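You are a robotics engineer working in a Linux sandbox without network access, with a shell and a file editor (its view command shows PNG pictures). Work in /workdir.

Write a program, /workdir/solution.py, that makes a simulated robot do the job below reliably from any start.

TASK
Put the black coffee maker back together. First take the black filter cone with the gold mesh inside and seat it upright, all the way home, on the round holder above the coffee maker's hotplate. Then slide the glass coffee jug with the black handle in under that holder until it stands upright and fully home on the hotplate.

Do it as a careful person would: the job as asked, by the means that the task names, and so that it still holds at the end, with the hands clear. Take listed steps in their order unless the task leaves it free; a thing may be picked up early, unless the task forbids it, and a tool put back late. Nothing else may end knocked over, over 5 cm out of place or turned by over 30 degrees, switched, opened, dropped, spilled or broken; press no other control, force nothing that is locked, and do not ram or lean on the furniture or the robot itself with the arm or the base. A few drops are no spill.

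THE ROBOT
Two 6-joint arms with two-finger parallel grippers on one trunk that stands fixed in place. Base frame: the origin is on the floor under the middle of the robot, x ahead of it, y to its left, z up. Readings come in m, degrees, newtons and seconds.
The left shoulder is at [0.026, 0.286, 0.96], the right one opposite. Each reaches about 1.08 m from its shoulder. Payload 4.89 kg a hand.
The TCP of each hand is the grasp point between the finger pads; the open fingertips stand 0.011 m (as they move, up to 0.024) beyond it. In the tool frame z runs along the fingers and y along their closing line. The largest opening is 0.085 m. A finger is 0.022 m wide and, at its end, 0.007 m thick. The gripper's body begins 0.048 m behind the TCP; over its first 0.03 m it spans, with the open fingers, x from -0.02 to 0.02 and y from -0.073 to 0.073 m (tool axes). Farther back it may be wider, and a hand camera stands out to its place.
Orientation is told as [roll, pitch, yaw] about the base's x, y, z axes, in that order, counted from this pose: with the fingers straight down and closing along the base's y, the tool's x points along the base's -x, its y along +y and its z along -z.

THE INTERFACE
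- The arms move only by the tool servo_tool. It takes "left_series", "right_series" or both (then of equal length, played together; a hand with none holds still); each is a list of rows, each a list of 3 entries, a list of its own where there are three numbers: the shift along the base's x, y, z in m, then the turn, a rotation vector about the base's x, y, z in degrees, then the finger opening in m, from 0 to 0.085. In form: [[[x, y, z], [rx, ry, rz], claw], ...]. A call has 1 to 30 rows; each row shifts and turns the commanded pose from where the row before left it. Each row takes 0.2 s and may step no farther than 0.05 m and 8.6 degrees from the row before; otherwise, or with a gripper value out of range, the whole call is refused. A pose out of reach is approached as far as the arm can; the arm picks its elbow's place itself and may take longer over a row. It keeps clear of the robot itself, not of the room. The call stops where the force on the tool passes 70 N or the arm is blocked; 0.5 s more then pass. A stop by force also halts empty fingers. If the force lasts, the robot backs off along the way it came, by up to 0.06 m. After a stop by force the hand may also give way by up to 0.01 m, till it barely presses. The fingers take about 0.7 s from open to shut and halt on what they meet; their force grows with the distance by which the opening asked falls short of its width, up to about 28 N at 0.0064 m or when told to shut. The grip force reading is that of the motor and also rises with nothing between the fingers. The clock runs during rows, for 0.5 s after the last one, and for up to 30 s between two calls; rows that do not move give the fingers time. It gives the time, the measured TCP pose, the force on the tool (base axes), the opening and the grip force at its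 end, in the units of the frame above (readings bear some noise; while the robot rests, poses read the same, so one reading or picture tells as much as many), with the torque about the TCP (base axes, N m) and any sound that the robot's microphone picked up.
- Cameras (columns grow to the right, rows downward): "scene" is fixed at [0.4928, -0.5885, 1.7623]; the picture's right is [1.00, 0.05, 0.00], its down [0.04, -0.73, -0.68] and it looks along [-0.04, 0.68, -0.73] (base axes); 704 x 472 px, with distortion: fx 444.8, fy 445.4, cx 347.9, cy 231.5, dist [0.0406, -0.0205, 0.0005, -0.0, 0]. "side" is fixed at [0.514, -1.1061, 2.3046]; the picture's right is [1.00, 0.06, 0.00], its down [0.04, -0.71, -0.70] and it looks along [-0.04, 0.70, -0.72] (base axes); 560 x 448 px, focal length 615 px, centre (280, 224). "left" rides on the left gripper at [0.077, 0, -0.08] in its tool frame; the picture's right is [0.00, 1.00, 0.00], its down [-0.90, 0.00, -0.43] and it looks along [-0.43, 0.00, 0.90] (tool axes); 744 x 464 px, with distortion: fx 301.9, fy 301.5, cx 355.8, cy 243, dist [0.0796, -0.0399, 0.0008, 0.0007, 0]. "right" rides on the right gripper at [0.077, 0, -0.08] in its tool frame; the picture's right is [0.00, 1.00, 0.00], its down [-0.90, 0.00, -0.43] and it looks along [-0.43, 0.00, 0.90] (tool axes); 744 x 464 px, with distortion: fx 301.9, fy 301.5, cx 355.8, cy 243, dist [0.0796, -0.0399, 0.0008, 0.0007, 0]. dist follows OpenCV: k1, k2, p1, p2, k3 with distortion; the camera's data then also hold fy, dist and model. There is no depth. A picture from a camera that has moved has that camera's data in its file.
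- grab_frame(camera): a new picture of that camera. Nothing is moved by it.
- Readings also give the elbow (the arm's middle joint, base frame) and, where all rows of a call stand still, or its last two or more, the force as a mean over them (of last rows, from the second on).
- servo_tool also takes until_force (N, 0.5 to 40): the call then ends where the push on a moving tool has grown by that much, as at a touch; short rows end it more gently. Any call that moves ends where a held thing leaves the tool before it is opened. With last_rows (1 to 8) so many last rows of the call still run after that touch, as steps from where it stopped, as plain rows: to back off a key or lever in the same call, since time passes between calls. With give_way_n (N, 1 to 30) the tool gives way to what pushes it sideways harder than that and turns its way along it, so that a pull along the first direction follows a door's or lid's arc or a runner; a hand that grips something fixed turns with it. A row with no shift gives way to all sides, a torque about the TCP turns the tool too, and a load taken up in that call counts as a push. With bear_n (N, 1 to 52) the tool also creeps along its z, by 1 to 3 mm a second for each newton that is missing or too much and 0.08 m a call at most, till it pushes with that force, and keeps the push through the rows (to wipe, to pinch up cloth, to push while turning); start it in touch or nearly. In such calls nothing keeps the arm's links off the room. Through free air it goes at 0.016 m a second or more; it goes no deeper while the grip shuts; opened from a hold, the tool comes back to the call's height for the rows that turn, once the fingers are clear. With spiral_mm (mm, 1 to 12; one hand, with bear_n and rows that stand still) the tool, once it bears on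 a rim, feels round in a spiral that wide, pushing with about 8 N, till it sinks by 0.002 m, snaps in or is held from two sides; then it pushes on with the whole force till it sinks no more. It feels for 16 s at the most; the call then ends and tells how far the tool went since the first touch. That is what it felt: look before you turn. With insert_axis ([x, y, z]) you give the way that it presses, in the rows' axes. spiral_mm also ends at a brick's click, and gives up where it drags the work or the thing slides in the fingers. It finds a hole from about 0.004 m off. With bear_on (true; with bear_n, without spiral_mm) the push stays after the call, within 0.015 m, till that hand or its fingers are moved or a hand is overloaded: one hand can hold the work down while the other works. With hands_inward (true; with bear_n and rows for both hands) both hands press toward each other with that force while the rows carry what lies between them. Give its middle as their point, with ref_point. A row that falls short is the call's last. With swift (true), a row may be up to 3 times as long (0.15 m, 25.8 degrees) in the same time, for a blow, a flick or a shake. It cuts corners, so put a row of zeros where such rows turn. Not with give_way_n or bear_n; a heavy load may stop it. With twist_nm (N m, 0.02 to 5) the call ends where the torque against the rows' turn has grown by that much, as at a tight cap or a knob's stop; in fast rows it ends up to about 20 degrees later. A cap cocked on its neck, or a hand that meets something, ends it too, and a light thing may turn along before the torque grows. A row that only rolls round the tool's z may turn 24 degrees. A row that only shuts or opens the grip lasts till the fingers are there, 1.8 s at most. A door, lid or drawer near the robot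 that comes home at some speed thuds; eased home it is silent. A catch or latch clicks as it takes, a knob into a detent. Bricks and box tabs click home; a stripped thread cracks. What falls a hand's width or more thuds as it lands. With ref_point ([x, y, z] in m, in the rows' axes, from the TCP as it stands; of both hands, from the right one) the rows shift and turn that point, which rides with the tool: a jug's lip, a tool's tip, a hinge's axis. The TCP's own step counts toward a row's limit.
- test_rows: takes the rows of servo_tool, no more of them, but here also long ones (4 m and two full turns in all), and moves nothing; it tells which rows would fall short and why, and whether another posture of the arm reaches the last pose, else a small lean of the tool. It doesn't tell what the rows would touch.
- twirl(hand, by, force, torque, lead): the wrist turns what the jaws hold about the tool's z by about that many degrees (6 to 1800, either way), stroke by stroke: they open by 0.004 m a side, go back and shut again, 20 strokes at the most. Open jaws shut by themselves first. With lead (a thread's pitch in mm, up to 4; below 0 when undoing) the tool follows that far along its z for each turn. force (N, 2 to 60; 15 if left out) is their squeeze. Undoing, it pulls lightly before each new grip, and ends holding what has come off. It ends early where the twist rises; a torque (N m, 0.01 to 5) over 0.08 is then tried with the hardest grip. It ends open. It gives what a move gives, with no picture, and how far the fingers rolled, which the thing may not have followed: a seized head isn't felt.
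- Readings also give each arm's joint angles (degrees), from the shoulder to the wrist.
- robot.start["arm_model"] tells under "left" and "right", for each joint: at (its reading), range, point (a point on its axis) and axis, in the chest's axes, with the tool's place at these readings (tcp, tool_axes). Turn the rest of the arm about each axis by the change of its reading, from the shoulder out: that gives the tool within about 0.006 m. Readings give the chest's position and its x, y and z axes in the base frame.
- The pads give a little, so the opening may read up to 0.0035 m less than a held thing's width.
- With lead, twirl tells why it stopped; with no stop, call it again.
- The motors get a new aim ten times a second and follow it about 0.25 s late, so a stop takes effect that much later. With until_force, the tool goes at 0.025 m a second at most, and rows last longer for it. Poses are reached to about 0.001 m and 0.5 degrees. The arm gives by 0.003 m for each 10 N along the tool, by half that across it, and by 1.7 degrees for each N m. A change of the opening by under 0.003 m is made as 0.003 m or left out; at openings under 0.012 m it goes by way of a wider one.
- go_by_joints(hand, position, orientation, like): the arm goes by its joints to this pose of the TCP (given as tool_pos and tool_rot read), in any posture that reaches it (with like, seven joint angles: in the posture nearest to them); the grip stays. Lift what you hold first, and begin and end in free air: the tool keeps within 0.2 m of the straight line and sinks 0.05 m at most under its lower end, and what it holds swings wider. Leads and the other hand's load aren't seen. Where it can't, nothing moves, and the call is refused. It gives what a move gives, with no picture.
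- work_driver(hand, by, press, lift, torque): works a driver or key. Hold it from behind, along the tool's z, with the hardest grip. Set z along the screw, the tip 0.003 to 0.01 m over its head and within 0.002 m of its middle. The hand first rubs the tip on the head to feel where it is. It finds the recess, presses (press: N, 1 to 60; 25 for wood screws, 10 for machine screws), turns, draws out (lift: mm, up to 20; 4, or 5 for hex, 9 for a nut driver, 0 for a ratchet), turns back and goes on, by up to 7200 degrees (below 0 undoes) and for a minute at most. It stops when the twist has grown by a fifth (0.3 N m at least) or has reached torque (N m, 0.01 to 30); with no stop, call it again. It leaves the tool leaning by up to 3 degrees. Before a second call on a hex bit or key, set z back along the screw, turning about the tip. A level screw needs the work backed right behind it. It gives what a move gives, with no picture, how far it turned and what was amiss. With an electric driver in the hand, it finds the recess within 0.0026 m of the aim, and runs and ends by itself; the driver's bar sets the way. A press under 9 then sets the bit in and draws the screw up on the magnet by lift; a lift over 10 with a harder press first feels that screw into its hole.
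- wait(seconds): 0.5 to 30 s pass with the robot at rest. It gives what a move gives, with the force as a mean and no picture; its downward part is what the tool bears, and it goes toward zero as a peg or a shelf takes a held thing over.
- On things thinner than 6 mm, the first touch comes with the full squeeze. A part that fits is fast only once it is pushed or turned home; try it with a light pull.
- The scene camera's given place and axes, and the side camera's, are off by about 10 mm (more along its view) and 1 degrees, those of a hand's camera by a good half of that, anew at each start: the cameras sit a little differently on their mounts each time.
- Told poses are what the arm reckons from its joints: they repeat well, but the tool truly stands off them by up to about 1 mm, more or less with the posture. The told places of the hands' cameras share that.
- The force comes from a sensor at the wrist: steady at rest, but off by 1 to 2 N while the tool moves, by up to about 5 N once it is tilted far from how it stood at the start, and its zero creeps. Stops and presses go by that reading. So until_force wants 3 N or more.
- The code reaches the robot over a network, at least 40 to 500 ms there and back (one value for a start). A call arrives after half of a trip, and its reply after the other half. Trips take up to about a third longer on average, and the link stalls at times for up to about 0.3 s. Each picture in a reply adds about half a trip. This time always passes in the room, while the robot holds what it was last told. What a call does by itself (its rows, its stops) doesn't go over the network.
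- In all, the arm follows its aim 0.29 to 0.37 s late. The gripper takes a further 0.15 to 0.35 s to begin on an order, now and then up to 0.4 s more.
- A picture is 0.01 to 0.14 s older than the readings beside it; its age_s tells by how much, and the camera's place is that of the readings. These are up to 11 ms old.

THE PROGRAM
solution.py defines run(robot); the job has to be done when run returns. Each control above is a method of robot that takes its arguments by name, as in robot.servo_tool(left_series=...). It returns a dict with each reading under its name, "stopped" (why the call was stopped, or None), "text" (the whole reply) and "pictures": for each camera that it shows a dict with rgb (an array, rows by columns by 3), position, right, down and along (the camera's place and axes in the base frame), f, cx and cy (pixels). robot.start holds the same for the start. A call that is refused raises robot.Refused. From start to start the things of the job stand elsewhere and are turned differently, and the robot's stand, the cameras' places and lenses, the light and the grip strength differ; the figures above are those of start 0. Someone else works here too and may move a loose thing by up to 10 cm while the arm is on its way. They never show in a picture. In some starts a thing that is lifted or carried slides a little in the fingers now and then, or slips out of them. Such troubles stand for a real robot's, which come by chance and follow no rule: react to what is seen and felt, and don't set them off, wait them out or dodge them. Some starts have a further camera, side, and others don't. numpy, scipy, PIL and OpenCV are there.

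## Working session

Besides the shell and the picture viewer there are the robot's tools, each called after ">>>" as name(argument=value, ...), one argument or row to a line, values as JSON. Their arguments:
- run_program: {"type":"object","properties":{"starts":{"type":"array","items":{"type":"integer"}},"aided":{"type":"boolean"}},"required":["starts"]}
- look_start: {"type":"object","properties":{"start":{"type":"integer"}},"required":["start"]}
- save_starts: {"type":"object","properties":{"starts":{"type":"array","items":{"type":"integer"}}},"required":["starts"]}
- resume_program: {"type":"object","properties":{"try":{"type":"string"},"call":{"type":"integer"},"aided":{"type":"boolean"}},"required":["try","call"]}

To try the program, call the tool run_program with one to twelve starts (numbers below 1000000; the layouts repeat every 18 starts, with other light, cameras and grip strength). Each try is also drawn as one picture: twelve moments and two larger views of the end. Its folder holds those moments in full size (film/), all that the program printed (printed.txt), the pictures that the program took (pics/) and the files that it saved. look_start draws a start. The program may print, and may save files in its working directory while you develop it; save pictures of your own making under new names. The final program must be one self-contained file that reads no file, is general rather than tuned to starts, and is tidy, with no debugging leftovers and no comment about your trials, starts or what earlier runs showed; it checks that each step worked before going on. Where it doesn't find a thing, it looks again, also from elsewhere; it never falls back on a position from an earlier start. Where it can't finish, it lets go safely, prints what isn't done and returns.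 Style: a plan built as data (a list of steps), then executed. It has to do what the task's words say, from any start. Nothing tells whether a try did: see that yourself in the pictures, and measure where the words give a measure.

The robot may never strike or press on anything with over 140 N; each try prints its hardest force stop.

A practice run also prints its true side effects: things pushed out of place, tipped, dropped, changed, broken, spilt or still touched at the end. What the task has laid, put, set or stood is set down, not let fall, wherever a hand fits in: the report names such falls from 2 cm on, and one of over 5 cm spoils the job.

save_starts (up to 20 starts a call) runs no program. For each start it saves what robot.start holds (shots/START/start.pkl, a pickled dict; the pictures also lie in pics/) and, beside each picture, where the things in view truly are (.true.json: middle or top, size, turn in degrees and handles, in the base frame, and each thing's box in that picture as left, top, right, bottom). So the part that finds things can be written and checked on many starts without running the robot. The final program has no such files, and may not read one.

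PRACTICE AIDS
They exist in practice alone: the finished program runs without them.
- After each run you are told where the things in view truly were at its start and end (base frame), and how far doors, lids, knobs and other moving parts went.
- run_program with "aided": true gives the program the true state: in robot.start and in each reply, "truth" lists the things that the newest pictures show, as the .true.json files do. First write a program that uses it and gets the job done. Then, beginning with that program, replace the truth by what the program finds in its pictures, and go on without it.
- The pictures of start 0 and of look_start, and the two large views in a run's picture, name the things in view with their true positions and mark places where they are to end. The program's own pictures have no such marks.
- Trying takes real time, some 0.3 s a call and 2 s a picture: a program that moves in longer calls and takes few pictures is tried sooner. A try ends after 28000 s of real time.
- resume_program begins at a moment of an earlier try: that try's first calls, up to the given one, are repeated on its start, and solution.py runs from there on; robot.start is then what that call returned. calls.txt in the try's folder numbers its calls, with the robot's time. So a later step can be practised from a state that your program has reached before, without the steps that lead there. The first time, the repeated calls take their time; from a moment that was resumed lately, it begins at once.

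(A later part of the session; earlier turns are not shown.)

>>> run_program(
  starts=[1,2,3,4,5,6,7,8,9,10,11,12],
  aided=true,
)

```text
start 1: the program ran to its end; ended at 139 s after 101 calls; force stops 0; side effects: none; picture: runs/004_start1/film.png
truly, at the start (base frame, m): permanent mesh coffee filter middle [0.598, 0.152, 0.988], turned -90.0 degrees; coffee maker filter seat top [0.598, 0.17, 1.098], turned -84.0 degrees; coffee jug middle [0.605, -0.039, 0.962], turned 89.0 degrees; coffee maker water tank middle [0.581, 0.33, 1.133], turned -84.0 degrees; microwave timer dial middle [0.683, -0.153, 1.529], turned to 0.0 degrees (shut 0.0, open 300.0); coffee maker switch middle [0.518, 0.127, 0.921], slid to -0.0 (shut 0.0, open 0.003); coffee maker middle [0.59, 0.245, 1.077], turned -84.0 degrees; hood light button middle [0.616, -0.39, 1.476], slid to -0.0 (shut 0.0, open 0.003)
truly, at the end (base frame, m): permanent mesh coffee filter middle [0.597, 0.16, 1.146], turned -90.0 degrees; coffee maker filter seat top [0.598, 0.17, 1.098], turned -84.0 degrees; coffee jug middle [0.599, 0.148, 1.002], turned -90.0 degrees; coffee maker hotplate top [0.598, 0.17, 0.94], turned -84.0 degrees; coffee maker switch middle [0.518, 0.127, 0.921], slid to -0.0 (shut 0.0, open 0.003); toaster cancel button middle [0.818, 0.036, 0.936], slid to -0.0 (shut 0.0, open 0.002); kitchen roll middle [0.85, -0.125, 1.021], turned -90.0 degrees; kitchen roll holder middle [0.85, -0.125, 1.062], turned -90.0 degrees; toaster lever middle [0.874, 0.103, 1.023], slid to -0.0 (shut 0.0, open 0.072); toaster browning dial middle [0.873, 0.012, 0.936], turned to 100.0 degrees (shut 0.0, open 250.0); coffee maker middle [0.59, 0.245, 1.077], turned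 -84.0 degrees; cutlery drawer middle [0.656, -0.16, 0.777], slid to 0.0 (shut 0.0, open 0.408); toaster middle [0.884, 0.131, 0.99], turned -20.0 degrees; coffee maker water tank middle [0.581, 0.33, 1.133], turned -84.0 degrees; kitchen roll middle [0.92, -0.24, 1.012], turned -90.0 degrees
truly, parts that move: microwave timer dial turns from 0 (shut) to 300 (open) degrees: 0 at the start, 0 to 0 on the way, 0 at the end; coffee maker switch slides from 0 (shut) to 3 (open) mm: -0 at the start, -0 to -0 on the way, -0 at the end; hood light button slides from 0 (shut) to 3 (open) mm: -0 at the start, -0 to -0 on the way, -0 at the end; toaster cancel button slides from 0 (shut) to 2 (open) mm: -0 at the start, -0 to -0 on the way, -0 at the end; toaster lever slides from 0 (shut) to 72 (open) mm: -0 at the start, -0 to -0 on the way, -0 at the end; toaster browning dial turns from 0 (shut) to 250 (open) degrees: 100 at the start, 100 to 100 on the way, 100 at the end; cutlery drawer slides from 0 (shut) to 408 (open) mm: 0 at the start, 0 to 0 on the way, 0 at the end; utensil drawer slides from 0 (shut) to 408 (open) mm: 0 at the start, 0 to 0 on the way, 0 at the end
h as was asked; the commanded pose now lies on the row's line, as far along as the tool got
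   filter down 83.7 slide [ 1.  1. -0.] tilt 0 foot 1.097 open 0.0141 25.3 [0.0, -1.2, 1.2] stopped in row 5 (right hand): the force on the tool changed by as much as was asked; the commanded pose now lies on the row's line, as far along as the tool got
STOPPED stopped in row 5 (right hand): the arm was blocked; the commanded pose is now the measured one
STOPPED stopped in row 2 (right hand): the arm was blocked (hand on something outside); the commanded pose is now the measured one
STOPPED stopped in row 2 (right hand): the arm was blocked; the commanded pose is now the measured one
MISSED coffee jug [ 0.599  -0.1815  0.9   ] -90.0 [ 0.57335189 -0.12862326  0.9       ] -96.0
   ee jug shut 110.5 slide [0. 0. 0.] tilt 0 foot 0.9 open 0.0137 25.6 [-0.1, -2.0, 0.6] None
   ee jug lift 112.7 slide [ 0. -0. -0.] tilt 0 foot 0.925 open 0.0137 25.3 [-0.1, -1.5, -3.6] None
   ee jug lift 114.5 slide [ 0. -0.  0.] tilt 0 foot 0.952 open 0.0137 25.4 [0.1, -1.4, -3.7] None
   ee jug align 115.6 slide [-0. -0. -0.] tilt 1 foot 0.952 open 0.0137 26.1 [0.2, -1.6, -2.7] None
   ee jug before 117.2 slide [ 0. -1. -1.] tilt 0 foot 0.952 open 0.0137 25.7 [-0.3, -1.5, -2.4] None
   ee jug before 118.7 slide [ 0. -0. -1.] tilt 1 foot 0.953 open 0.0137 25.6 [-0.1, -2.3, -3.0] None
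   ee jug before 120.3 slide [-0.  0. -0.] tilt 0 foot 0.954 open 0.0137 25.7 [-0.3, -1.2, -3.0] None
   ee jug adj 121.5 slide [ 0.  0. -0.] tilt 0 foot 0.953 open 0.0137 25.7 [0.3, -1.2, -3.1] None
   ee jug in 124.1 slide [ 0.  0. -0.] tilt 0 foot 0.953 open 0.0137 25.9 [-0.2, -1.9, -2.5] None
   ee jug in 126.8 slide [-0.  0.  0.] tilt 0 foot 0.953 open 0.0137 26.0 [-0.1, -1.8, -2.5] None
   ee jug in 129.4 slide [-0.  0. -0.] tilt 0 foot 0.953 open 0.0137 26.4 [0.1, -1.9, -3.0] None
   ee jug in 132.1 slide [-0. -0. -0.] tilt 1 foot 0.952 open 0.0137 25.8 [-0.5, -2.4, -3.0] None
STOPPED stopped in row 6 (right hand): the force on the tool changed by as much as was asked; the commanded pose now lies on the row's line, as far along as the tool got
   ee jug down 133.9 slide [-1. -0. -0.] tilt 1 foot 0.939 open 0.0137 25.5 [0.0, -1.6, -1.8] stopped in row 6 (right hand): the force on the tool changed by as much as was asked; the commanded pose now lies on the row's line, as far along as the tool got
END (array([0.597, 0.178, 1.098]), -90.0, 0) (array([0.599 , 0.1705, 0.94  ]), -90.0, 0) [0.598 0.17  0.   ]

start 2: the program ran to its end; ended at 112 s after 84 calls; force stops 0; side effects: none; picture: runs/004_start2/film.png
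truly, at the start (base frame, m): permanent mesh coffee filter middle [0.548, 0.202, 0.988], turned -90.0 degrees; coffee maker filter seat top [0.548, 0.22, 1.098], turned -84.0 degrees; coffee jug middle [0.632, -0.094, 0.962], turned 99.0 degrees; coffee maker hotplate top [0.548, 0.22, 0.94], turned -84.0 degrees; coffee maker water tank middle [0.531, 0.38, 1.133], turned -84.0 degrees; microwave timer dial middle [0.633, -0.103, 1.529], turned to 0.0 degrees (shut 0.0, open 300.0); hood light button middle [0.566, -0.34, 1.476], slid to -0.0 (shut 0.0, open 0.003); microwave door middle [0.661, 0.131, 1.576], turned to 0.0 degrees (shut 0.0, open 100.0); coffee maker middle [0.54, 0.295, 1.077], turned -84.0 degrees
truly, at the end (base frame, m): permanent mesh coffee filter middle [0.548, 0.212, 1.146], turned -90.0 degrees; coffee maker filter seat top [0.548, 0.22, 1.098], turned -84.0 degrees; coffee jug middle [0.548, 0.198, 1.002], turned -90.0 degrees; coffee maker hotplate top [0.548, 0.22, 0.94], turned -84.0 degrees; coffee maker switch middle [0.468, 0.177, 0.921], slid to -0.0 (shut 0.0, open 0.003); toaster cancel button middle [0.768, 0.086, 0.936], slid to -0.0 (shut 0.0, open 0.002); kitchen roll middle [0.8, -0.075, 1.021], turned -90.0 degrees; kitchen roll holder middle [0.8, -0.075, 1.062], turned -90.0 degrees; toaster lever middle [0.824, 0.153, 1.023], slid to -0.0 (shut 0.0, open 0.072); toaster browning dial middle [0.823, 0.062, 0.936], turned to 100.0 degrees (shut 0.0, open 250.0); coffee maker middle [0.54, 0.295, 1.077], turned -84.0 degrees; cutlery drawer middle [0.606, -0.11, 0.777], slid to 0.0 (shut 0.0, open 0.408); toaster middle [0.834, 0.181, 0.99], turned -20.0 degrees; coffee maker water tank middle [0.531, 0.38, 1.133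], turned -84.0 degrees; kitchen roll middle [0.87, -0.19, 1.012], turned -90.0 degrees
truly, parts that move: microwave timer dial turns from 0 (shut) to 300 (open) degrees: 0 at the start, 0 to 0 on the way, 0 at the end; hood light button slides from 0 (shut) to 3 (open) mm: -0 at the start, -0 to -0 on the way, -0 at the end; microwave door turns from 0 (shut) to 100 (open) degrees: 0 at the start, 0 to 0 on the way, 0 at the end; coffee maker switch slides from 0 (shut) to 3 (open) mm: -0 at the start, -0 to -0 on the way, -0 at the end; toaster cancel button slides from 0 (shut) to 2 (open) mm: -0 at the start, -0 to -0 on the way, -0 at the end; toaster browning dial turns from 0 (shut) to 250 (open) degrees: 100 at the start, 100 to 100 on the way, 100 at the end; toaster lever slides from 0 (shut) to 72 (open) mm: -0 at the start, -0 to -0 on the way, -0 at the end; cutlery drawer slides from 0 (shut) to 408 (open) mm: 0 at the start, 0 to 0 on the way, 0 at the end
open 0.014 34.3 [-0.1, 0.7, 1.3] None
STOPPED stopped in row 5 (right hand): the force on the tool changed by as much as was asked; the commanded pose now lies on the row's line, as far along as the tool got
   filter down 71.9 slide [ 1.  1. -0.] tilt 0 foot 1.098 open 0.014 34.7 [-0.3, 0.4, 2.3] stopped in row 5 (right hand): the force on the tool changed by as much as was asked; the commanded pose now lies on the row's line, as far along as the tool got
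STOPPED stopped in row 5 (right hand): the arm was blocked; the commanded pose is now the measured one
STOPPED stopped in row 2 (right hand): the arm was blocked (hand on something outside); the commanded pose is now the measured one
   ee jug shut 84.5 slide [0. 0. 0.] tilt 0 foot 0.9 open 0.0136 34.4 [0.4, 0.3, 2.3] None
   ee jug lift 86.4 slide [-0. -0. -1.] tilt 0 foot 0.926 open 0.0136 34.7 [-0.4, 0.6, -1.9] None
   ee jug lift 88.1 slide [-0.  0. -0.] tilt 0 foot 0.952 open 0.0136 34.8 [-0.1, 0.5, -1.6] None
   ee jug align 89.1 slide [-0.  0. -0.] tilt 0 foot 0.952 open 0.0136 35.1 [-0.1, 0.6, -1.5] None
   ee jug before 90.6 slide [ 0. -0. -0.] tilt 0 foot 0.952 open 0.0136 34.9 [-0.3, -0.2, -1.0] None
   ee jug before 92.0 slide [-0. -0. -0.] tilt 0 foot 0.951 open 0.0136 34.5 [-0.1, 0.7, -0.8] None
   ee jug before 93.5 slide [-0. -0. -0.] tilt 1 foot 0.953 open 0.0136 34.7 [-0.5, 0.5, -1.2] None
   ee jug before 94.9 slide [-0. -0. -0.] tilt 0 foot 0.953 open 0.0136 35.2 [-0.3, 0.3, -1.3] None
   ee jug adj 96.0 slide [-0. -0. -0.] tilt 0 foot 0.953 open 0.0136 34.5 [-0.2, 0.3, -1.4] None
   ee jug in 98.5 slide [-0.  0. -0.] tilt 0 foot 0.953 open 0.0136 34.5 [-0.3, 0.1, -0.8] None
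   ee jug in 101.0 slide [-0. -0. -1.] tilt 0 foot 0.953 open 0.0136 34.7 [-0.3, 0.5, -1.2] None
   ee jug in 103.6 slide [ 0. -0. -0.] tilt 0 foot 0.953 open 0.0136 35.4 [-0.3, 0.4, -1.2] None
   ee jug in 106.1 slide [ 0. -1. -0.] tilt 0 foot 0.953 open 0.0136 34.8 [-0.2, 0.1, -1.0] None
STOPPED stopped in row 6 (right hand): the force on the tool changed by as much as was asked; the commanded pose now lies on the row's line, as far along as the tool got
   ee jug down 107.9 slide [ 1. -0. -0.] tilt 0 foot 0.94 open 0.0136 34.3 [-0.3, 0.4, -0.3] stopped in row 6 (right hand): the force on the tool changed by as much as was asked; the commanded pose now lies on the row's line, as far along as the tool got
END (array([0.548, 0.23 , 1.098]), -90.0, 0) (array([0.548 , 0.2205, 0.94  ]), -90.0, 0) [0.548 0.22  0.   ]

start 3: the program ran to its end; ended at 128 s after 83 calls; force stops 0; side effects: none; picture: runs/004_start3/film.png
truly, at the start (base frame, m): permanent mesh coffee filter middle [0.598, 0.152, 0.988], turned -90.0 degrees; coffee maker filter seat top [0.598, 0.17, 1.098], turned -84.0 degrees; coffee jug middle [0.631, -0.167, 0.962], turned 94.0 degrees; coffee maker hotplate top [0.598, 0.17, 0.94], turned -84.0 degrees; coffee maker water tank middle [0.581, 0.329, 1.133], turned -84.0 degrees; coffee maker middle [0.59, 0.245, 1.077], turned -84.0 degrees; coffee maker switch middle [0.518, 0.127, 0.921], slid to -0.0 (shut 0.0, open 0.003); microwave timer dial middle [0.683, -0.154, 1.529], turned to 0.0 degrees (shut 0.0, open 300.0); hood light button middle [0.616, -0.39, 1.476], slid to -0.0 (shut 0.0, open 0.003); microwave door middle [0.711, 0.081, 1.576], turned to 0.0 degrees (shut 0.0, open 100.0); coffee maker plug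 middle [0.76, 0.438, 1.1], turned 0.0 degrees
truly, at the end (base frame, m): permanent mesh coffee filter middle [0.598, 0.163, 1.146], turned -90.0 degrees; coffee maker filter seat top [0.598, 0.17, 1.098], turned -84.0 degrees; coffee jug middle [0.598, 0.148, 1.002], turned -90.0 degrees; coffee maker hotplate top [0.598, 0.17, 0.94], turned -84.0 degrees; coffee maker switch middle [0.518, 0.127, 0.921], slid to -0.0 (shut 0.0, open 0.003); toaster cancel button middle [0.818, 0.036, 0.936], slid to -0.0 (shut 0.0, open 0.002); kitchen roll middle [0.85, -0.125, 1.021], turned -90.0 degrees; kitchen roll holder middle [0.85, -0.125, 1.062], turned -90.0 degrees; toaster lever middle [0.874, 0.103, 1.023], slid to -0.0 (shut 0.0, open 0.072); toaster browning dial middle [0.873, 0.012, 0.936], turned to 100.0 degrees (shut 0.0, open 250.0); coffee maker middle [0.59, 0.245, 1.077], turned -84.0 degrees; cutlery drawer middle [0.656, -0.16, 0.777], slid to 0.0 (shut 0.0, open 0.408); toaster middle [0.884, 0.131, 0.99], turned -20.0 degrees; coffee maker water tank middle [0.581, 0.329, 1.133], turned -84.0 degrees; kitchen roll middle [0.92, -0.24, 1.012], turned -90.0 degrees
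truly, parts that move: coffee maker switch slides from 0 (shut) to 3 (open) mm: -0 at the start, -0 to -0 on the way, -0 at the end; microwave timer dial turns from 0 (shut) to 300 (open) degrees: 0 at the start, 0 to 0 on the way, 0 at the end; hood light button slides from 0 (shut) to 3 (open) mm: -0 at the start, -0 to -0 on the way, -0 at the end; microwave door turns from 0 (shut) to 100 (open) degrees: 0 at the start, 0 to 0 on the way, 0 at the end; toaster cancel button slides from 0 (shut) to 2 (open) mm: -0 at the start, -0 to -0 on the way, -0 at the end; toaster browning dial turns from 0 (shut) to 250 (open) degrees: 100 at the start, 100 to 100 on the way, 100 at the end; toaster lever slides from 0 (shut) to 72 (open) mm: -0 at the start, -0 to -0 on the way, -0 at the end; cutlery drawer slides from 0 (shut) to 408 (open) mm: 0 at the start, 0 to 0 on the way, 0 at the end
 foot 1.118 open 0.0139 25.2 [0.1, -1.8, -0.8] None
   filter over 77.6 slide [-0.  0. -0.] tilt 0 foot 1.118 open 0.0139 25.2 [-0.4, -1.8, -0.5] None
   filter adj 79.2 slide [-0.  0. -0.] tilt 0 foot 1.105 open 0.0139 24.4 [-1.0, -1.0, -0.2] None
STOPPED stopped in row 4 (right hand): the force on the tool changed by as much as was asked; the commanded pose now lies on the row's line, as far along as the tool got
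   filter down 80.8 slide [ 0. -0. -0.] tilt 0 foot 1.098 open 0.0139 24.6 [-0.5, -1.0, 1.9] stopped in row 4 (right hand): the force on the tool changed by as much as was asked; the commanded pose now lies on the row's line, as far along as the tool got
   ee jug shut 95.9 slide [0. 0. 0.] tilt 0 foot 0.9 open 0.0135 24.9 [-0.7, -1.2, 0.0] None
   ee jug lift 98.4 slide [ 0. -1. -0.] tilt 0 foot 0.925 open 0.0135 25.2 [-0.5, -1.0, -2.6] None
   ee jug lift 100.3 slide [ 0. -0.  0.] tilt 0 foot 0.951 open 0.0135 24.6 [0.0, -0.8, -1.9] None
   ee jug align 101.5 slide [ 0. -0. -1.] tilt 0 foot 0.951 open 0.0135 24.4 [-0.1, -1.0, -2.1] None
   ee jug before 103.2 slide [ 0. -0. -1.] tilt 0 foot 0.951 open 0.0135 24.6 [-0.9, -1.5, -3.0] None
   ee jug before 104.9 slide [-0. -0. -1.] tilt 0 foot 0.951 open 0.0135 24.7 [-1.3, -1.5, -2.4] None
   ee jug before 106.5 slide [ 1. -1. -0.] tilt 0 foot 0.952 open 0.0135 24.6 [-0.5, -1.5, -2.2] None
   ee jug before 108.2 slide [-0. -1. -1.] tilt 0 foot 0.952 open 0.0135 24.9 [-0.6, -0.9, -2.8] None
   ee jug adj 109.5 slide [ 1. -1. -1.] tilt 0 foot 0.953 open 0.0135 25.1 [-0.7, -0.8, -2.8] None
   ee jug in 112.2 slide [ 0. -1. -1.] tilt 0 foot 0.953 open 0.0135 24.7 [-1.0, -1.6, -2.3] None
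   ee jug in 115.0 slide [ 0. -1. -0.] tilt 0 foot 0.953 open 0.0135 24.5 [-0.7, -1.2, -2.0] None
   ee jug in 117.8 slide [-0. -0. -1.] tilt 0 foot 0.953 open 0.0135 24.8 [-0.7, -1.9, -1.9] None
   ee jug in 120.5 slide [-0. -1. -1.] tilt 0 foot 0.953 open 0.0135 25.3 [-0.4, -2.0, -2.4] None
STOPPED stopped in row 6 (right hand): the force on the tool changed by as much as was asked; the commanded pose now lies on the row's line, as far along as the tool got
   ee jug down 122.5 slide [-0.  0.  0.] tilt 0 foot 0.94 open 0.0135 24.4 [-0.9, -0.8, -0.8] stopped in row 6 (right hand): the force on the tool changed by as much as was asked; the commanded pose now lies on the row's line, as far along as the tool got
END (array([0.598, 0.181, 1.098]), -90.0, 0) (array([0.598 , 0.1705, 0.94  ]), -90.0, 0) [0.598 0.17  0.   ]

start 4: the program ran to its end; ended at 107 s after 78 calls; force stops 0; side effects: none; picture: runs/004_start4/film.png
truly, at the start (base frame, m): permanent mesh coffee filter middle [0.648, 0.102, 0.988], turned -90.0 degrees; coffee maker filter seat top [0.648, 0.12, 1.098], turned -84.0 degrees; coffee jug middle [0.656, -0.102, 0.962], turned -75.0 degrees; coffee maker water tank middle [0.631, 0.28, 1.133], turned -84.0 degrees; microwave timer dial middle [0.733, -0.203, 1.529], turned to 0.0 degrees (shut 0.0, open 300.0)
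truly, at the end (base frame, m): permanent mesh coffee filter middle [0.648, 0.112, 1.146], turned -90.0 degrees; coffee maker filter seat top [0.648, 0.12, 1.098], turned -84.0 degrees; coffee jug middle [0.648, 0.096, 1.002], turned -90.0 degrees; coffee maker hotplate top [0.648, 0.12, 0.94], turned -84.0 degrees; coffee maker switch middle [0.568, 0.077, 0.921], slid to -0.0 (shut 0.0, open 0.003); toaster cancel button middle [0.868, -0.014, 0.936], slid to -0.0 (shut 0.0, open 0.002); kitchen roll middle [0.9, -0.175, 1.021], turned -90.0 degrees; kitchen roll holder middle [0.9, -0.175, 1.062], turned -90.0 degrees; toaster lever middle [0.924, 0.053, 1.023], slid to -0.0 (shut 0.0, open 0.072); toaster browning dial middle [0.923, -0.038, 0.936], turned to 100.0 degrees (shut 0.0, open 250.0); coffee maker middle [0.64, 0.195, 1.077], turned -84.0 degrees; cutlery drawer middle [0.706, -0.21, 0.777], slid to 0.0 (shut 0.0, open 0.408); toaster middle [0.934, 0.081, 0.99], turned -20.0 degrees; coffee maker water tank middle [0.631, 0.28, 1.133], turned -84.0 degrees; kitchen roll middle [0.97, -0.29, 1.012], turned -90.0 degrees
truly, parts that move: microwave timer dial turns from 0 (shut) to 300 (open) degrees: 0 at the start, 0 to 0 on the way, 0 at the end; coffee maker switch slides from 0 (shut) to 3 (open) mm: -0 at the start, -0 to -0 on the way, -0 at the end; toaster cancel button slides from 0 (shut) to 2 (open) mm: -0 at the start, -0 to -0 on the way, -0 at the end; toaster browning dial turns from 0 (shut) to 250 (open) degrees: 100 at the start, 100 to 100 on the way, 100 at the end; toaster lever slides from 0 (shut) to 72 (open) mm: -0 at the start, -0 to -0 on the way, -0 at the end; cutlery drawer slides from 0 (shut) to 408 (open) mm: 0 at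 the start, 0 to 0 on the way, 0 at the end; hood light button slides from 0 (shut) to 3 (open) mm: -0 at the start, -0 to -0 on the way, -0 at the end; utensil drawer slides from 0 (shut) to 408 (open) mm: 0 at the start, 0 to 0 on the way, 0 at the end
lide [-0.  0.  0.] tilt 0 foot 1.118 open 0.0141 32.7 [0.7, -0.8, -0.9] None
   filter over 61.7 slide [ 0. -1.  1.] tilt 0 foot 1.117 open 0.0141 32.7 [0.6, -0.7, -0.7] None
   filter adj 63.1 slide [-0. -0.  0.] tilt 0 foot 1.106 open 0.0141 32.2 [0.5, -0.8, -0.4] None
STOPPED stopped in row 5 (right hand): the force on the tool changed by as much as was asked; the commanded pose now lies on the row's line, as far along as the tool got
   filter down 64.7 slide [-0.  0.  1.] tilt 0 foot 1.098 open 0.0141 32.6 [0.6, -0.7, 0.9] stopped in row 5 (right hand): the force on the tool changed by as much as was asked; the commanded pose now lies on the row's line, as far along as the tool got
   ee jug shut 78.4 slide [0. 0. 0.] tilt 0 foot 0.9 open 0.0137 33.0 [-0.5, -2.2, 3.3] None
   ee jug lift 80.5 slide [-0. -1. -1.] tilt 0 foot 0.924 open 0.0137 33.2 [0.7, -0.7, -2.7] None
   ee jug lift 82.2 slide [-0.  0. -0.] tilt 0 foot 0.951 open 0.0137 33.1 [0.5, -0.9, -2.7] None
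   ee jug align 83.4 slide [-0. -0. -1.] tilt 0 foot 0.952 open 0.0137 32.8 [0.8, -0.8, -2.6] None
   ee jug before 84.9 slide [ 0. -1. -0.] tilt 0 foot 0.952 open 0.0137 32.9 [1.0, -1.2, -3.1] None
   ee jug before 86.4 slide [ 0. -1. -1.] tilt 0 foot 0.952 open 0.0137 32.6 [0.7, -0.9, -2.4] None
   ee jug before 87.9 slide [-0. -1. -0.] tilt 0 foot 0.953 open 0.0137 33.5 [0.8, -0.9, -2.5] None
   ee jug before 89.4 slide [-0. -1. -0.] tilt 0 foot 0.952 open 0.0137 32.7 [0.6, -1.0, -2.4] None
   ee jug adj 90.5 slide [ 0. -0. -1.] tilt 0 foot 0.954 open 0.0137 33.0 [0.7, -0.7, -2.6] None
   ee jug in 93.1 slide [ 0. -1. -1.] tilt 0 foot 0.953 open 0.0137 32.8 [0.1, -0.8, -2.9] None
   ee jug in 95.7 slide [ 0. -0. -1.] tilt 0 foot 0.952 open 0.0137 32.8 [0.7, -0.9, -2.3] None
   ee jug in 98.3 slide [ 0. -0. -0.] tilt 0 foot 0.953 open 0.0137 32.6 [0.9, -0.6, -2.3] None
   ee jug in 101.0 slide [ 0.  0. -0.] tilt 0 foot 0.953 open 0.0137 33.0 [0.7, -1.2, -2.3] None
STOPPED stopped in row 6 (right hand): the force on the tool changed by as much as was asked; the commanded pose now lies on the row's line, as far along as the tool got
   ee jug down 102.8 slide [-0. -1. -0.] tilt 0 foot 0.94 open 0.0137 33.0 [0.8, -0.6, -1.7] stopped in row 6 (right hand): the force on the tool changed by as much as was asked; the commanded pose now lies on the row's line, as far along as the tool got
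END (array([0.648, 0.13 , 1.098]), -90.0, 0) (array([0.648 , 0.1185, 0.94  ]), -90.0, 0) [0.648 0.12  0.   ]

start 5: the program ran to its end; ended at 136 s after 103 calls; force stops 0; side effects: none; picture: runs/004_start5/film.png
truly, at the start (base frame, m): permanent mesh coffee filter middle [0.598, 0.102, 0.988], turned -90.0 degrees; coffee maker filter seat top [0.598, 0.12, 1.098], turned -84.0 degrees; coffee jug middle [0.559, -0.204, 0.962], turned 114.0 degrees; coffee maker water tank middle [0.581, 0.279, 1.133], turned -84.0 degrees; microwave timer dial middle [0.683, -0.204, 1.529], turned to 0.0 degrees (shut 0.0, open 300.0); coffee maker middle [0.59, 0.195, 1.077], turned -84.0 degrees; hood light button middle [0.616, -0.44, 1.476], slid to -0.0 (shut 0.0, open 0.003); coffee maker switch middle [0.518, 0.077, 0.921], slid to -0.0 (shut 0.0, open 0.003)
truly, at the end (base frame, m): permanent mesh coffee filter middle [0.596, 0.113, 1.146], turned -94.0 degrees; coffee maker filter seat top [0.597, 0.126, 1.098], turned -84.0 degrees; coffee jug middle [0.598, 0.097, 1.002], turned -90.0 degrees; coffee maker switch middle [0.517, 0.083, 0.921], slid to -0.0 (shut 0.0, open 0.003); toaster cancel button middle [0.818, -0.014, 0.936], slid to -0.0 (shut 0.0, open 0.002); kitchen roll middle [0.85, -0.175, 1.021], turned -90.0 degrees; kitchen roll holder middle [0.85, -0.175, 1.062], turned -90.0 degrees; toaster lever middle [0.874, 0.053, 1.023], slid to -0.0 (shut 0.0, open 0.072); toaster browning dial middle [0.873, -0.038, 0.936], turned to 100.0 degrees (shut 0.0, open 250.0); coffee maker middle [0.59, 0.201, 1.077], turned -84.0 degrees; cutlery drawer middle [0.656, -0.21, 0.777], slid to 0.0 (shut 0.0, open 0.408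); toaster middle [0.884, 0.081, 0.99], turned -20.0 degrees; coffee maker water tank middle [0.581, 0.287, 1.133], turned -84.0 degrees; kitchen roll middle [0.92, -0.29, 1.012], turned -90.0 degrees
truly, parts that move: microwave timer dial turns from 0 (shut) to 300 (open) degrees: 0 at the start, 0 to 0 on the way, 0 at the end; hood light button slides from 0 (shut) to 3 (open) mm: -0 at the start, -0 to -0 on the way, -0 at the end; coffee maker switch slides from 0 (shut) to 3 (open) mm: -0 at the start, -0 to -0 on the way, -0 at the end; toaster cancel button slides from 0 (shut) to 2 (open) mm: -0 at the start, -0 to -0 on the way, -0 at the end; cutlery drawer slides from 0 (shut) to 408 (open) mm: 0 at the start, 0 to 0 on the way, 0 at the end; toaster browning dial turns from 0 (shut) to 250 (open) degrees: 100 at the start, 100 to 100 on the way, 100 at the end; toaster lever slides from 0 (shut) to 72 (open) mm: -0 at the start, -0 to -0 on the way, -0 at the end; oven temperature knob turns from 0 (shut) to 250 (open) degrees: 0 at the start, 0 to 0 on the way, 0 at the end
en 0.0141 24.0 [-1.4, -0.3, 0.0] None
   filter over 91.7 slide [-0.  0. -0.] tilt 0 foot 1.118 open 0.0141 23.4 [-1.0, -0.6, -1.3] None
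   filter adj 93.1 slide [-1. -0. -0.] tilt 0 foot 1.105 open 0.0141 23.1 [-1.9, -0.5, -0.4] None
STOPPED stopped in row 5 (right hand): the force on the tool changed by as much as was asked; the commanded pose now lies on the row's line, as far along as the tool got
   filter down 94.6 slide [-1.  1. -0.] tilt 0 foot 1.097 open 0.0141 23.9 [-1.4, 0.0, 1.2] stopped in row 5 (right hand): the force on the tool changed by as much as was asked; the commanded pose now lies on the row's line, as far along as the tool got
   ee jug shut 107.8 slide [0. 0. 0.] tilt 0 foot 0.9 open 0.0137 24.1 [-1.7, -0.3, 0.5] None
   ee jug lift 109.8 slide [ 0. -0. -0.] tilt 0 foot 0.926 open 0.0137 24.3 [-1.4, -0.4, -2.6] None
   ee jug lift 111.4 slide [-0. -1. -1.] tilt 0 foot 0.951 open 0.0137 23.6 [-1.5, 0.1, -3.2] None
   ee jug align 112.5 slide [-1. -1. -1.] tilt 0 foot 0.951 open 0.0137 23.3 [-1.2, 0.3, -3.1] None
   ee jug before 114.0 slide [-0.  0. -0.] tilt 0 foot 0.952 open 0.0137 24.4 [-1.4, -0.4, -2.2] None
   ee jug before 115.5 slide [-0. -1. -0.] tilt 0 foot 0.952 open 0.0137 23.1 [-0.6, -0.2, -2.7] None
   ee jug before 117.0 slide [-0.  0. -0.] tilt 0 foot 0.953 open 0.0137 23.7 [-1.0, -0.9, -3.1] None
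   ee jug before 118.5 slide [-0.  0. -1.] tilt 0 foot 0.953 open 0.0137 23.6 [-0.7, -0.4, -1.9] None
   ee jug adj 119.6 slide [-0. -0. -1.] tilt 0 foot 0.953 open 0.0137 23.9 [-0.9, -0.3, -2.3] None
   ee jug in 122.2 slide [ 0.  0. -0.] tilt 0 foot 0.953 open 0.0137 24.0 [-1.7, 0.0, -2.6] None
   ee jug in 124.7 slide [-0.  1. -0.] tilt 0 foot 0.953 open 0.0137 24.1 [-1.2, -0.3, -2.9] None
   ee jug in 127.3 slide [-0.  0. -1.] tilt 0 foot 0.952 open 0.0137 23.7 [-1.3, -0.2, -2.8] None
   ee jug in 129.9 slide [ 0.  0. -1.] tilt 0 foot 0.953 open 0.0137 24.2 [-1.1, -0.3, -2.4] None
STOPPED stopped in row 6 (right hand): the force on the tool changed by as much as was asked; the commanded pose now lies on the row's line, as far along as the tool got
   ee jug down 131.6 slide [ 0. -0.  0.] tilt 0 foot 0.94 open 0.0137 24.1 [-1.6, -0.4, -1.3] stopped in row 6 (right hand): the force on the tool changed by as much as was asked; the commanded pose now lies on the row's line, as far along as the tool got
END (array([0.59725562, 0.13095615, 1.098     ]), -94.0, 0) (array([0.598 , 0.1195, 0.94  ]), -90.0, 0) [0.598 0.12  0.   ]

start 6: the program ran to its end; ended at 154 s after 97 calls; force stops 0; side effects: none; picture: runs/004_start6/film.png
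truly, at the start (base frame, m): permanent mesh coffee filter middle [0.548, 0.202, 0.988], turned -90.0 degrees; coffee maker filter seat top [0.548, 0.22, 1.098], turned -84.0 degrees; coffee jug middle [0.556, -0.014, 0.962], turned 84.0 degrees; coffee maker water tank middle [0.531, 0.379, 1.133], turned -84.0 degrees; microwave timer dial middle [0.633, -0.104, 1.529], turned to 0.0 degrees (shut 0.0, open 300.0); coffee maker middle [0.54, 0.295, 1.077], turned -84.0 degrees; hood light button middle [0.566, -0.34, 1.476], slid to -0.0 (shut 0.0, open 0.003); microwave power dial middle [0.633, -0.104, 1.634], turned to 180.0 degrees (shut 0.0, open 180.0); coffee maker switch middle [0.468, 0.177, 0.921], slid to -0.0 (shut 0.0, open 0.003); microwave door middle [0.661, 0.131, 1.576], turned to 0.0 degrees (shut 0.0, open 100.0); coffee maker plug middle [0.71, 0.488, 1.1], turned 0.0 degrees
truly, at the end (base frame, m): permanent mesh coffee filter middle [0.547, 0.215, 1.146], turned -90.0 degrees; coffee maker filter seat top [0.548, 0.22, 1.098], turned -84.0 degrees; coffee jug middle [0.548, 0.198, 1.002], turned -90.0 degrees; coffee maker hotplate top [0.548, 0.22, 0.94], turned -84.0 degrees; coffee maker switch middle [0.468, 0.177, 0.921], slid to -0.0 (shut 0.0, open 0.003); toaster cancel button middle [0.768, 0.086, 0.936], slid to -0.0 (shut 0.0, open 0.002); kitchen roll middle [0.8, -0.075, 1.021], turned -90.0 degrees; kitchen roll holder middle [0.8, -0.075, 1.062], turned -90.0 degrees; toaster lever middle [0.824, 0.153, 1.023], slid to -0.0 (shut 0.0, open 0.072); toaster browning dial middle [0.823, 0.062, 0.936], turned to 100.0 degrees (shut 0.0, open 250.0); coffee maker middle [0.54, 0.295, 1.077], turned -84.0 degrees; cutlery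 drawer middle [0.606, -0.11, 0.777], slid to 0.0 (shut 0.0, open 0.408); toaster middle [0.834, 0.181, 0.99], turned -20.0 degrees; coffee maker water tank middle [0.531, 0.379, 1.133], turned -84.0 degrees; kitchen roll middle [0.87, -0.19, 1.012], turned -90.0 degrees
truly, parts that move: microwave timer dial turns from 0 (shut) to 300 (open) degrees: 0 at the start, 0 to 0 on the way, 0 at the end; hood light button slides from 0 (shut) to 3 (open) mm: -0 at the start, -0 to -0 on the way, -0 at the end; microwave power dial turns from 0 (shut) to 180 (open) degrees: 180 at the start, 180 to 180 on the way, 180 at the end; coffee maker switch slides from 0 (shut) to 3 (open) mm: -0 at the start, -0 to -0 on the way, -0 at the end; microwave door turns from 0 (shut) to 100 (open) degrees: 0 at the start, 0 to 0 on the way, 0 at the end; toaster cancel button slides from 0 (shut) to 2 (open) mm: -0 at the start, -0 to -0 on the way, -0 at the end; toaster lever slides from 0 (shut) to 72 (open) mm: -0 at the start, -0 to -0 on the way, -0 at the end; toaster browning dial turns from 0 (shut) to 250 (open) degrees: 100 at the start, 100 to 100 on the way, 100 at the end
0.] tilt 0 foot 1.118 open 0.0139 40.8 [2.9, -2.9, -1.8] None
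   filter over 99.8 slide [ 0.  0. -0.] tilt 0 foot 1.118 open 0.0139 40.8 [2.5, -2.8, -2.2] None
   filter adj 101.5 slide [ 0. -0. -0.] tilt 0 foot 1.105 open 0.0139 41.4 [2.5, -2.8, -1.5] None
STOPPED stopped in row 5 (right hand): the force on the tool changed by as much as was asked; the commanded pose now lies on the row's line, as far along as the tool got
   filter down 103.2 slide [ 0. -0.  0.] tilt 0 foot 1.098 open 0.0139 41.1 [2.5, -2.4, -0.1] stopped in row 5 (right hand): the force on the tool changed by as much as was asked; the commanded pose now lies on the row's line, as far along as the tool got
   ee jug shut 119.7 slide [0. 0. 0.] tilt 0 foot 0.9 open 0.0137 40.9 [1.6, -3.0, -0.7] None
   ee jug lift 122.6 slide [ 0. -0. -1.] tilt 0 foot 0.925 open 0.0137 40.3 [2.7, -2.1, -4.2] None
   ee jug lift 124.6 slide [ 0. -0. -0.] tilt 0 foot 0.951 open 0.0137 40.9 [2.5, -2.8, -4.5] None
   ee jug align 126.0 slide [ 0. -0. -0.] tilt 0 foot 0.951 open 0.0137 40.5 [2.7, -2.5, -3.8] None
   ee jug before 127.8 slide [ 0. -0. -1.] tilt 0 foot 0.952 open 0.0137 41.3 [2.2, -2.7, -3.8] None
   ee jug before 129.5 slide [ 1. -1. -1.] tilt 0 foot 0.953 open 0.0137 41.0 [2.6, -2.6, -3.7] None
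   ee jug before 131.3 slide [ 0. -1. -1.] tilt 0 foot 0.953 open 0.0137 40.5 [2.6, -2.9, -3.9] None
   ee jug before 133.1 slide [ 1. -1. -0.] tilt 1 foot 0.952 open 0.0137 40.7 [2.6, -2.7, -4.0] None
   ee jug adj 134.5 slide [ 1. -1. -1.] tilt 1 foot 0.953 open 0.0137 41.0 [2.7, -3.0, -4.0] None
   ee jug in 137.4 slide [ 1. -1. -1.] tilt 1 foot 0.953 open 0.0137 40.7 [1.9, -3.0, -3.7] None
   ee jug in 140.3 slide [ 1. -1. -1.] tilt 1 foot 0.953 open 0.0137 40.7 [2.2, -2.6, -4.3] None
   ee jug in 143.2 slide [ 1. -1. -1.] tilt 1 foot 0.952 open 0.0137 40.6 [2.5, -2.7, -3.6] None
   ee jug in 146.0 slide [ 1. -1. -1.] tilt 1 foot 0.952 open 0.0137 40.9 [2.4, -2.9, -4.0] None
STOPPED stopped in row 7 (right hand): the force on the tool changed by as much as was asked; the commanded pose now lies on the row's line, as far along as the tool got
   ee jug down 148.1 slide [ 1. -1. -1.] tilt 0 foot 0.94 open 0.0137 41.4 [2.3, -2.2, -2.7] stopped in row 7 (right hand): the force on the tool changed by as much as was asked; the commanded pose now lies on the row's line, as far along as the tool got
END (array([0.547, 0.233, 1.098]), -90.0, 0) (array([0.548 , 0.2205, 0.94  ]), -90.0, 0) [0.548 0.22  0.   ]

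start 7: the program ran to its end; ended at 112 s after 74 calls; force stops 0; side effects: none; picture: runs/004_start7/film.png
truly, at the start (base frame, m): permanent mesh coffee filter middle [0.598, 0.152, 0.988], turned -90.0 degrees; coffee maker filter seat top [0.598, 0.17, 1.098], turned -84.0 degrees; coffee jug middle [0.684, -0.217, 0.962], turned -74.0 degrees; coffee maker water tank middle [0.581, 0.329, 1.133], turned -84.0 degrees; microwave timer dial middle [0.683, -0.154, 1.529], turned to 0.0 degrees (shut 0.0, open 300.0); hood light button middle [0.616, -0.39, 1.476], slid to -0.0 (shut 0.0, open 0.003); microwave power dial middle [0.683, -0.154, 1.634], turned to 180.0 degrees (shut 0.0, open 180.0); microwave door middle [0.711, 0.081, 1.576], turned to 0.0 degrees (shut 0.0, open 100.0)
truly, at the end (base frame, m): permanent mesh coffee filter middle [0.596, 0.162, 1.146], turned -93.0 degrees; coffee maker filter seat top [0.597, 0.172, 1.098], turned -84.0 degrees; coffee jug middle [0.598, 0.147, 1.002], turned -90.0 degrees; coffee maker hotplate top [0.597, 0.172, 0.94], turned -84.0 degrees; coffee maker switch middle [0.516, 0.129, 0.921], slid to -0.0 (shut 0.0, open 0.003); toaster cancel button middle [0.818, 0.036, 0.936], slid to -0.0 (shut 0.0, open 0.002); kitchen roll middle [0.85, -0.125, 1.021], turned -90.0 degrees; kitchen roll holder middle [0.85, -0.125, 1.062], turned -90.0 degrees; toaster lever middle [0.874, 0.103, 1.023], slid to -0.0 (shut 0.0, open 0.072); toaster browning dial middle [0.873, 0.012, 0.936], turned to 100.0 degrees (shut 0.0, open 250.0); coffee maker middle [0.589, 0.247, 1.077], turned -84.0 degrees; cutlery drawer middle [0.656, -0.16, 0.777], slid to 0.0 (shut 0.0, open 0.408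); toaster middle [0.884, 0.131, 0.99], turned -20.0 degrees; coffee maker water tank middle [0.581, 0.333, 1.133], turned -84.0 degrees; kitchen roll middle [0.92, -0.24, 1.012], turned -90.0 degrees
truly, parts that move: microwave timer dial turns from 0 (shut) to 300 (open) degrees: 0 at the start, 0 to 0 on the way, 0 at the end; hood light button slides from 0 (shut) to 3 (open) mm: -0 at the start, -0 to -0 on the way, -0 at the end; microwave power dial turns from 0 (shut) to 180 (open) degrees: 180 at the start, 180 to 180 on the way, 180 at the end; microwave door turns from 0 (shut) to 100 (open) degrees: 0 at the start, 0 to 0 on the way, 0 at the end; coffee maker switch slides from 0 (shut) to 3 (open) mm: -0 at the start, -0 to -0 on the way, -0 at the end; toaster cancel button slides from 0 (shut) to 2 (open) mm: -0 at the start, -0 to -0 on the way, -0 at the end; toaster lever slides from 0 (shut) to 72 (open) mm: -0 at the start, -0 to -0 on the way, -0 at the end; toaster browning dial turns from 0 (shut) to 250 (open) degrees: 100 at the start, 100 to 100 on the way, 100 at the end
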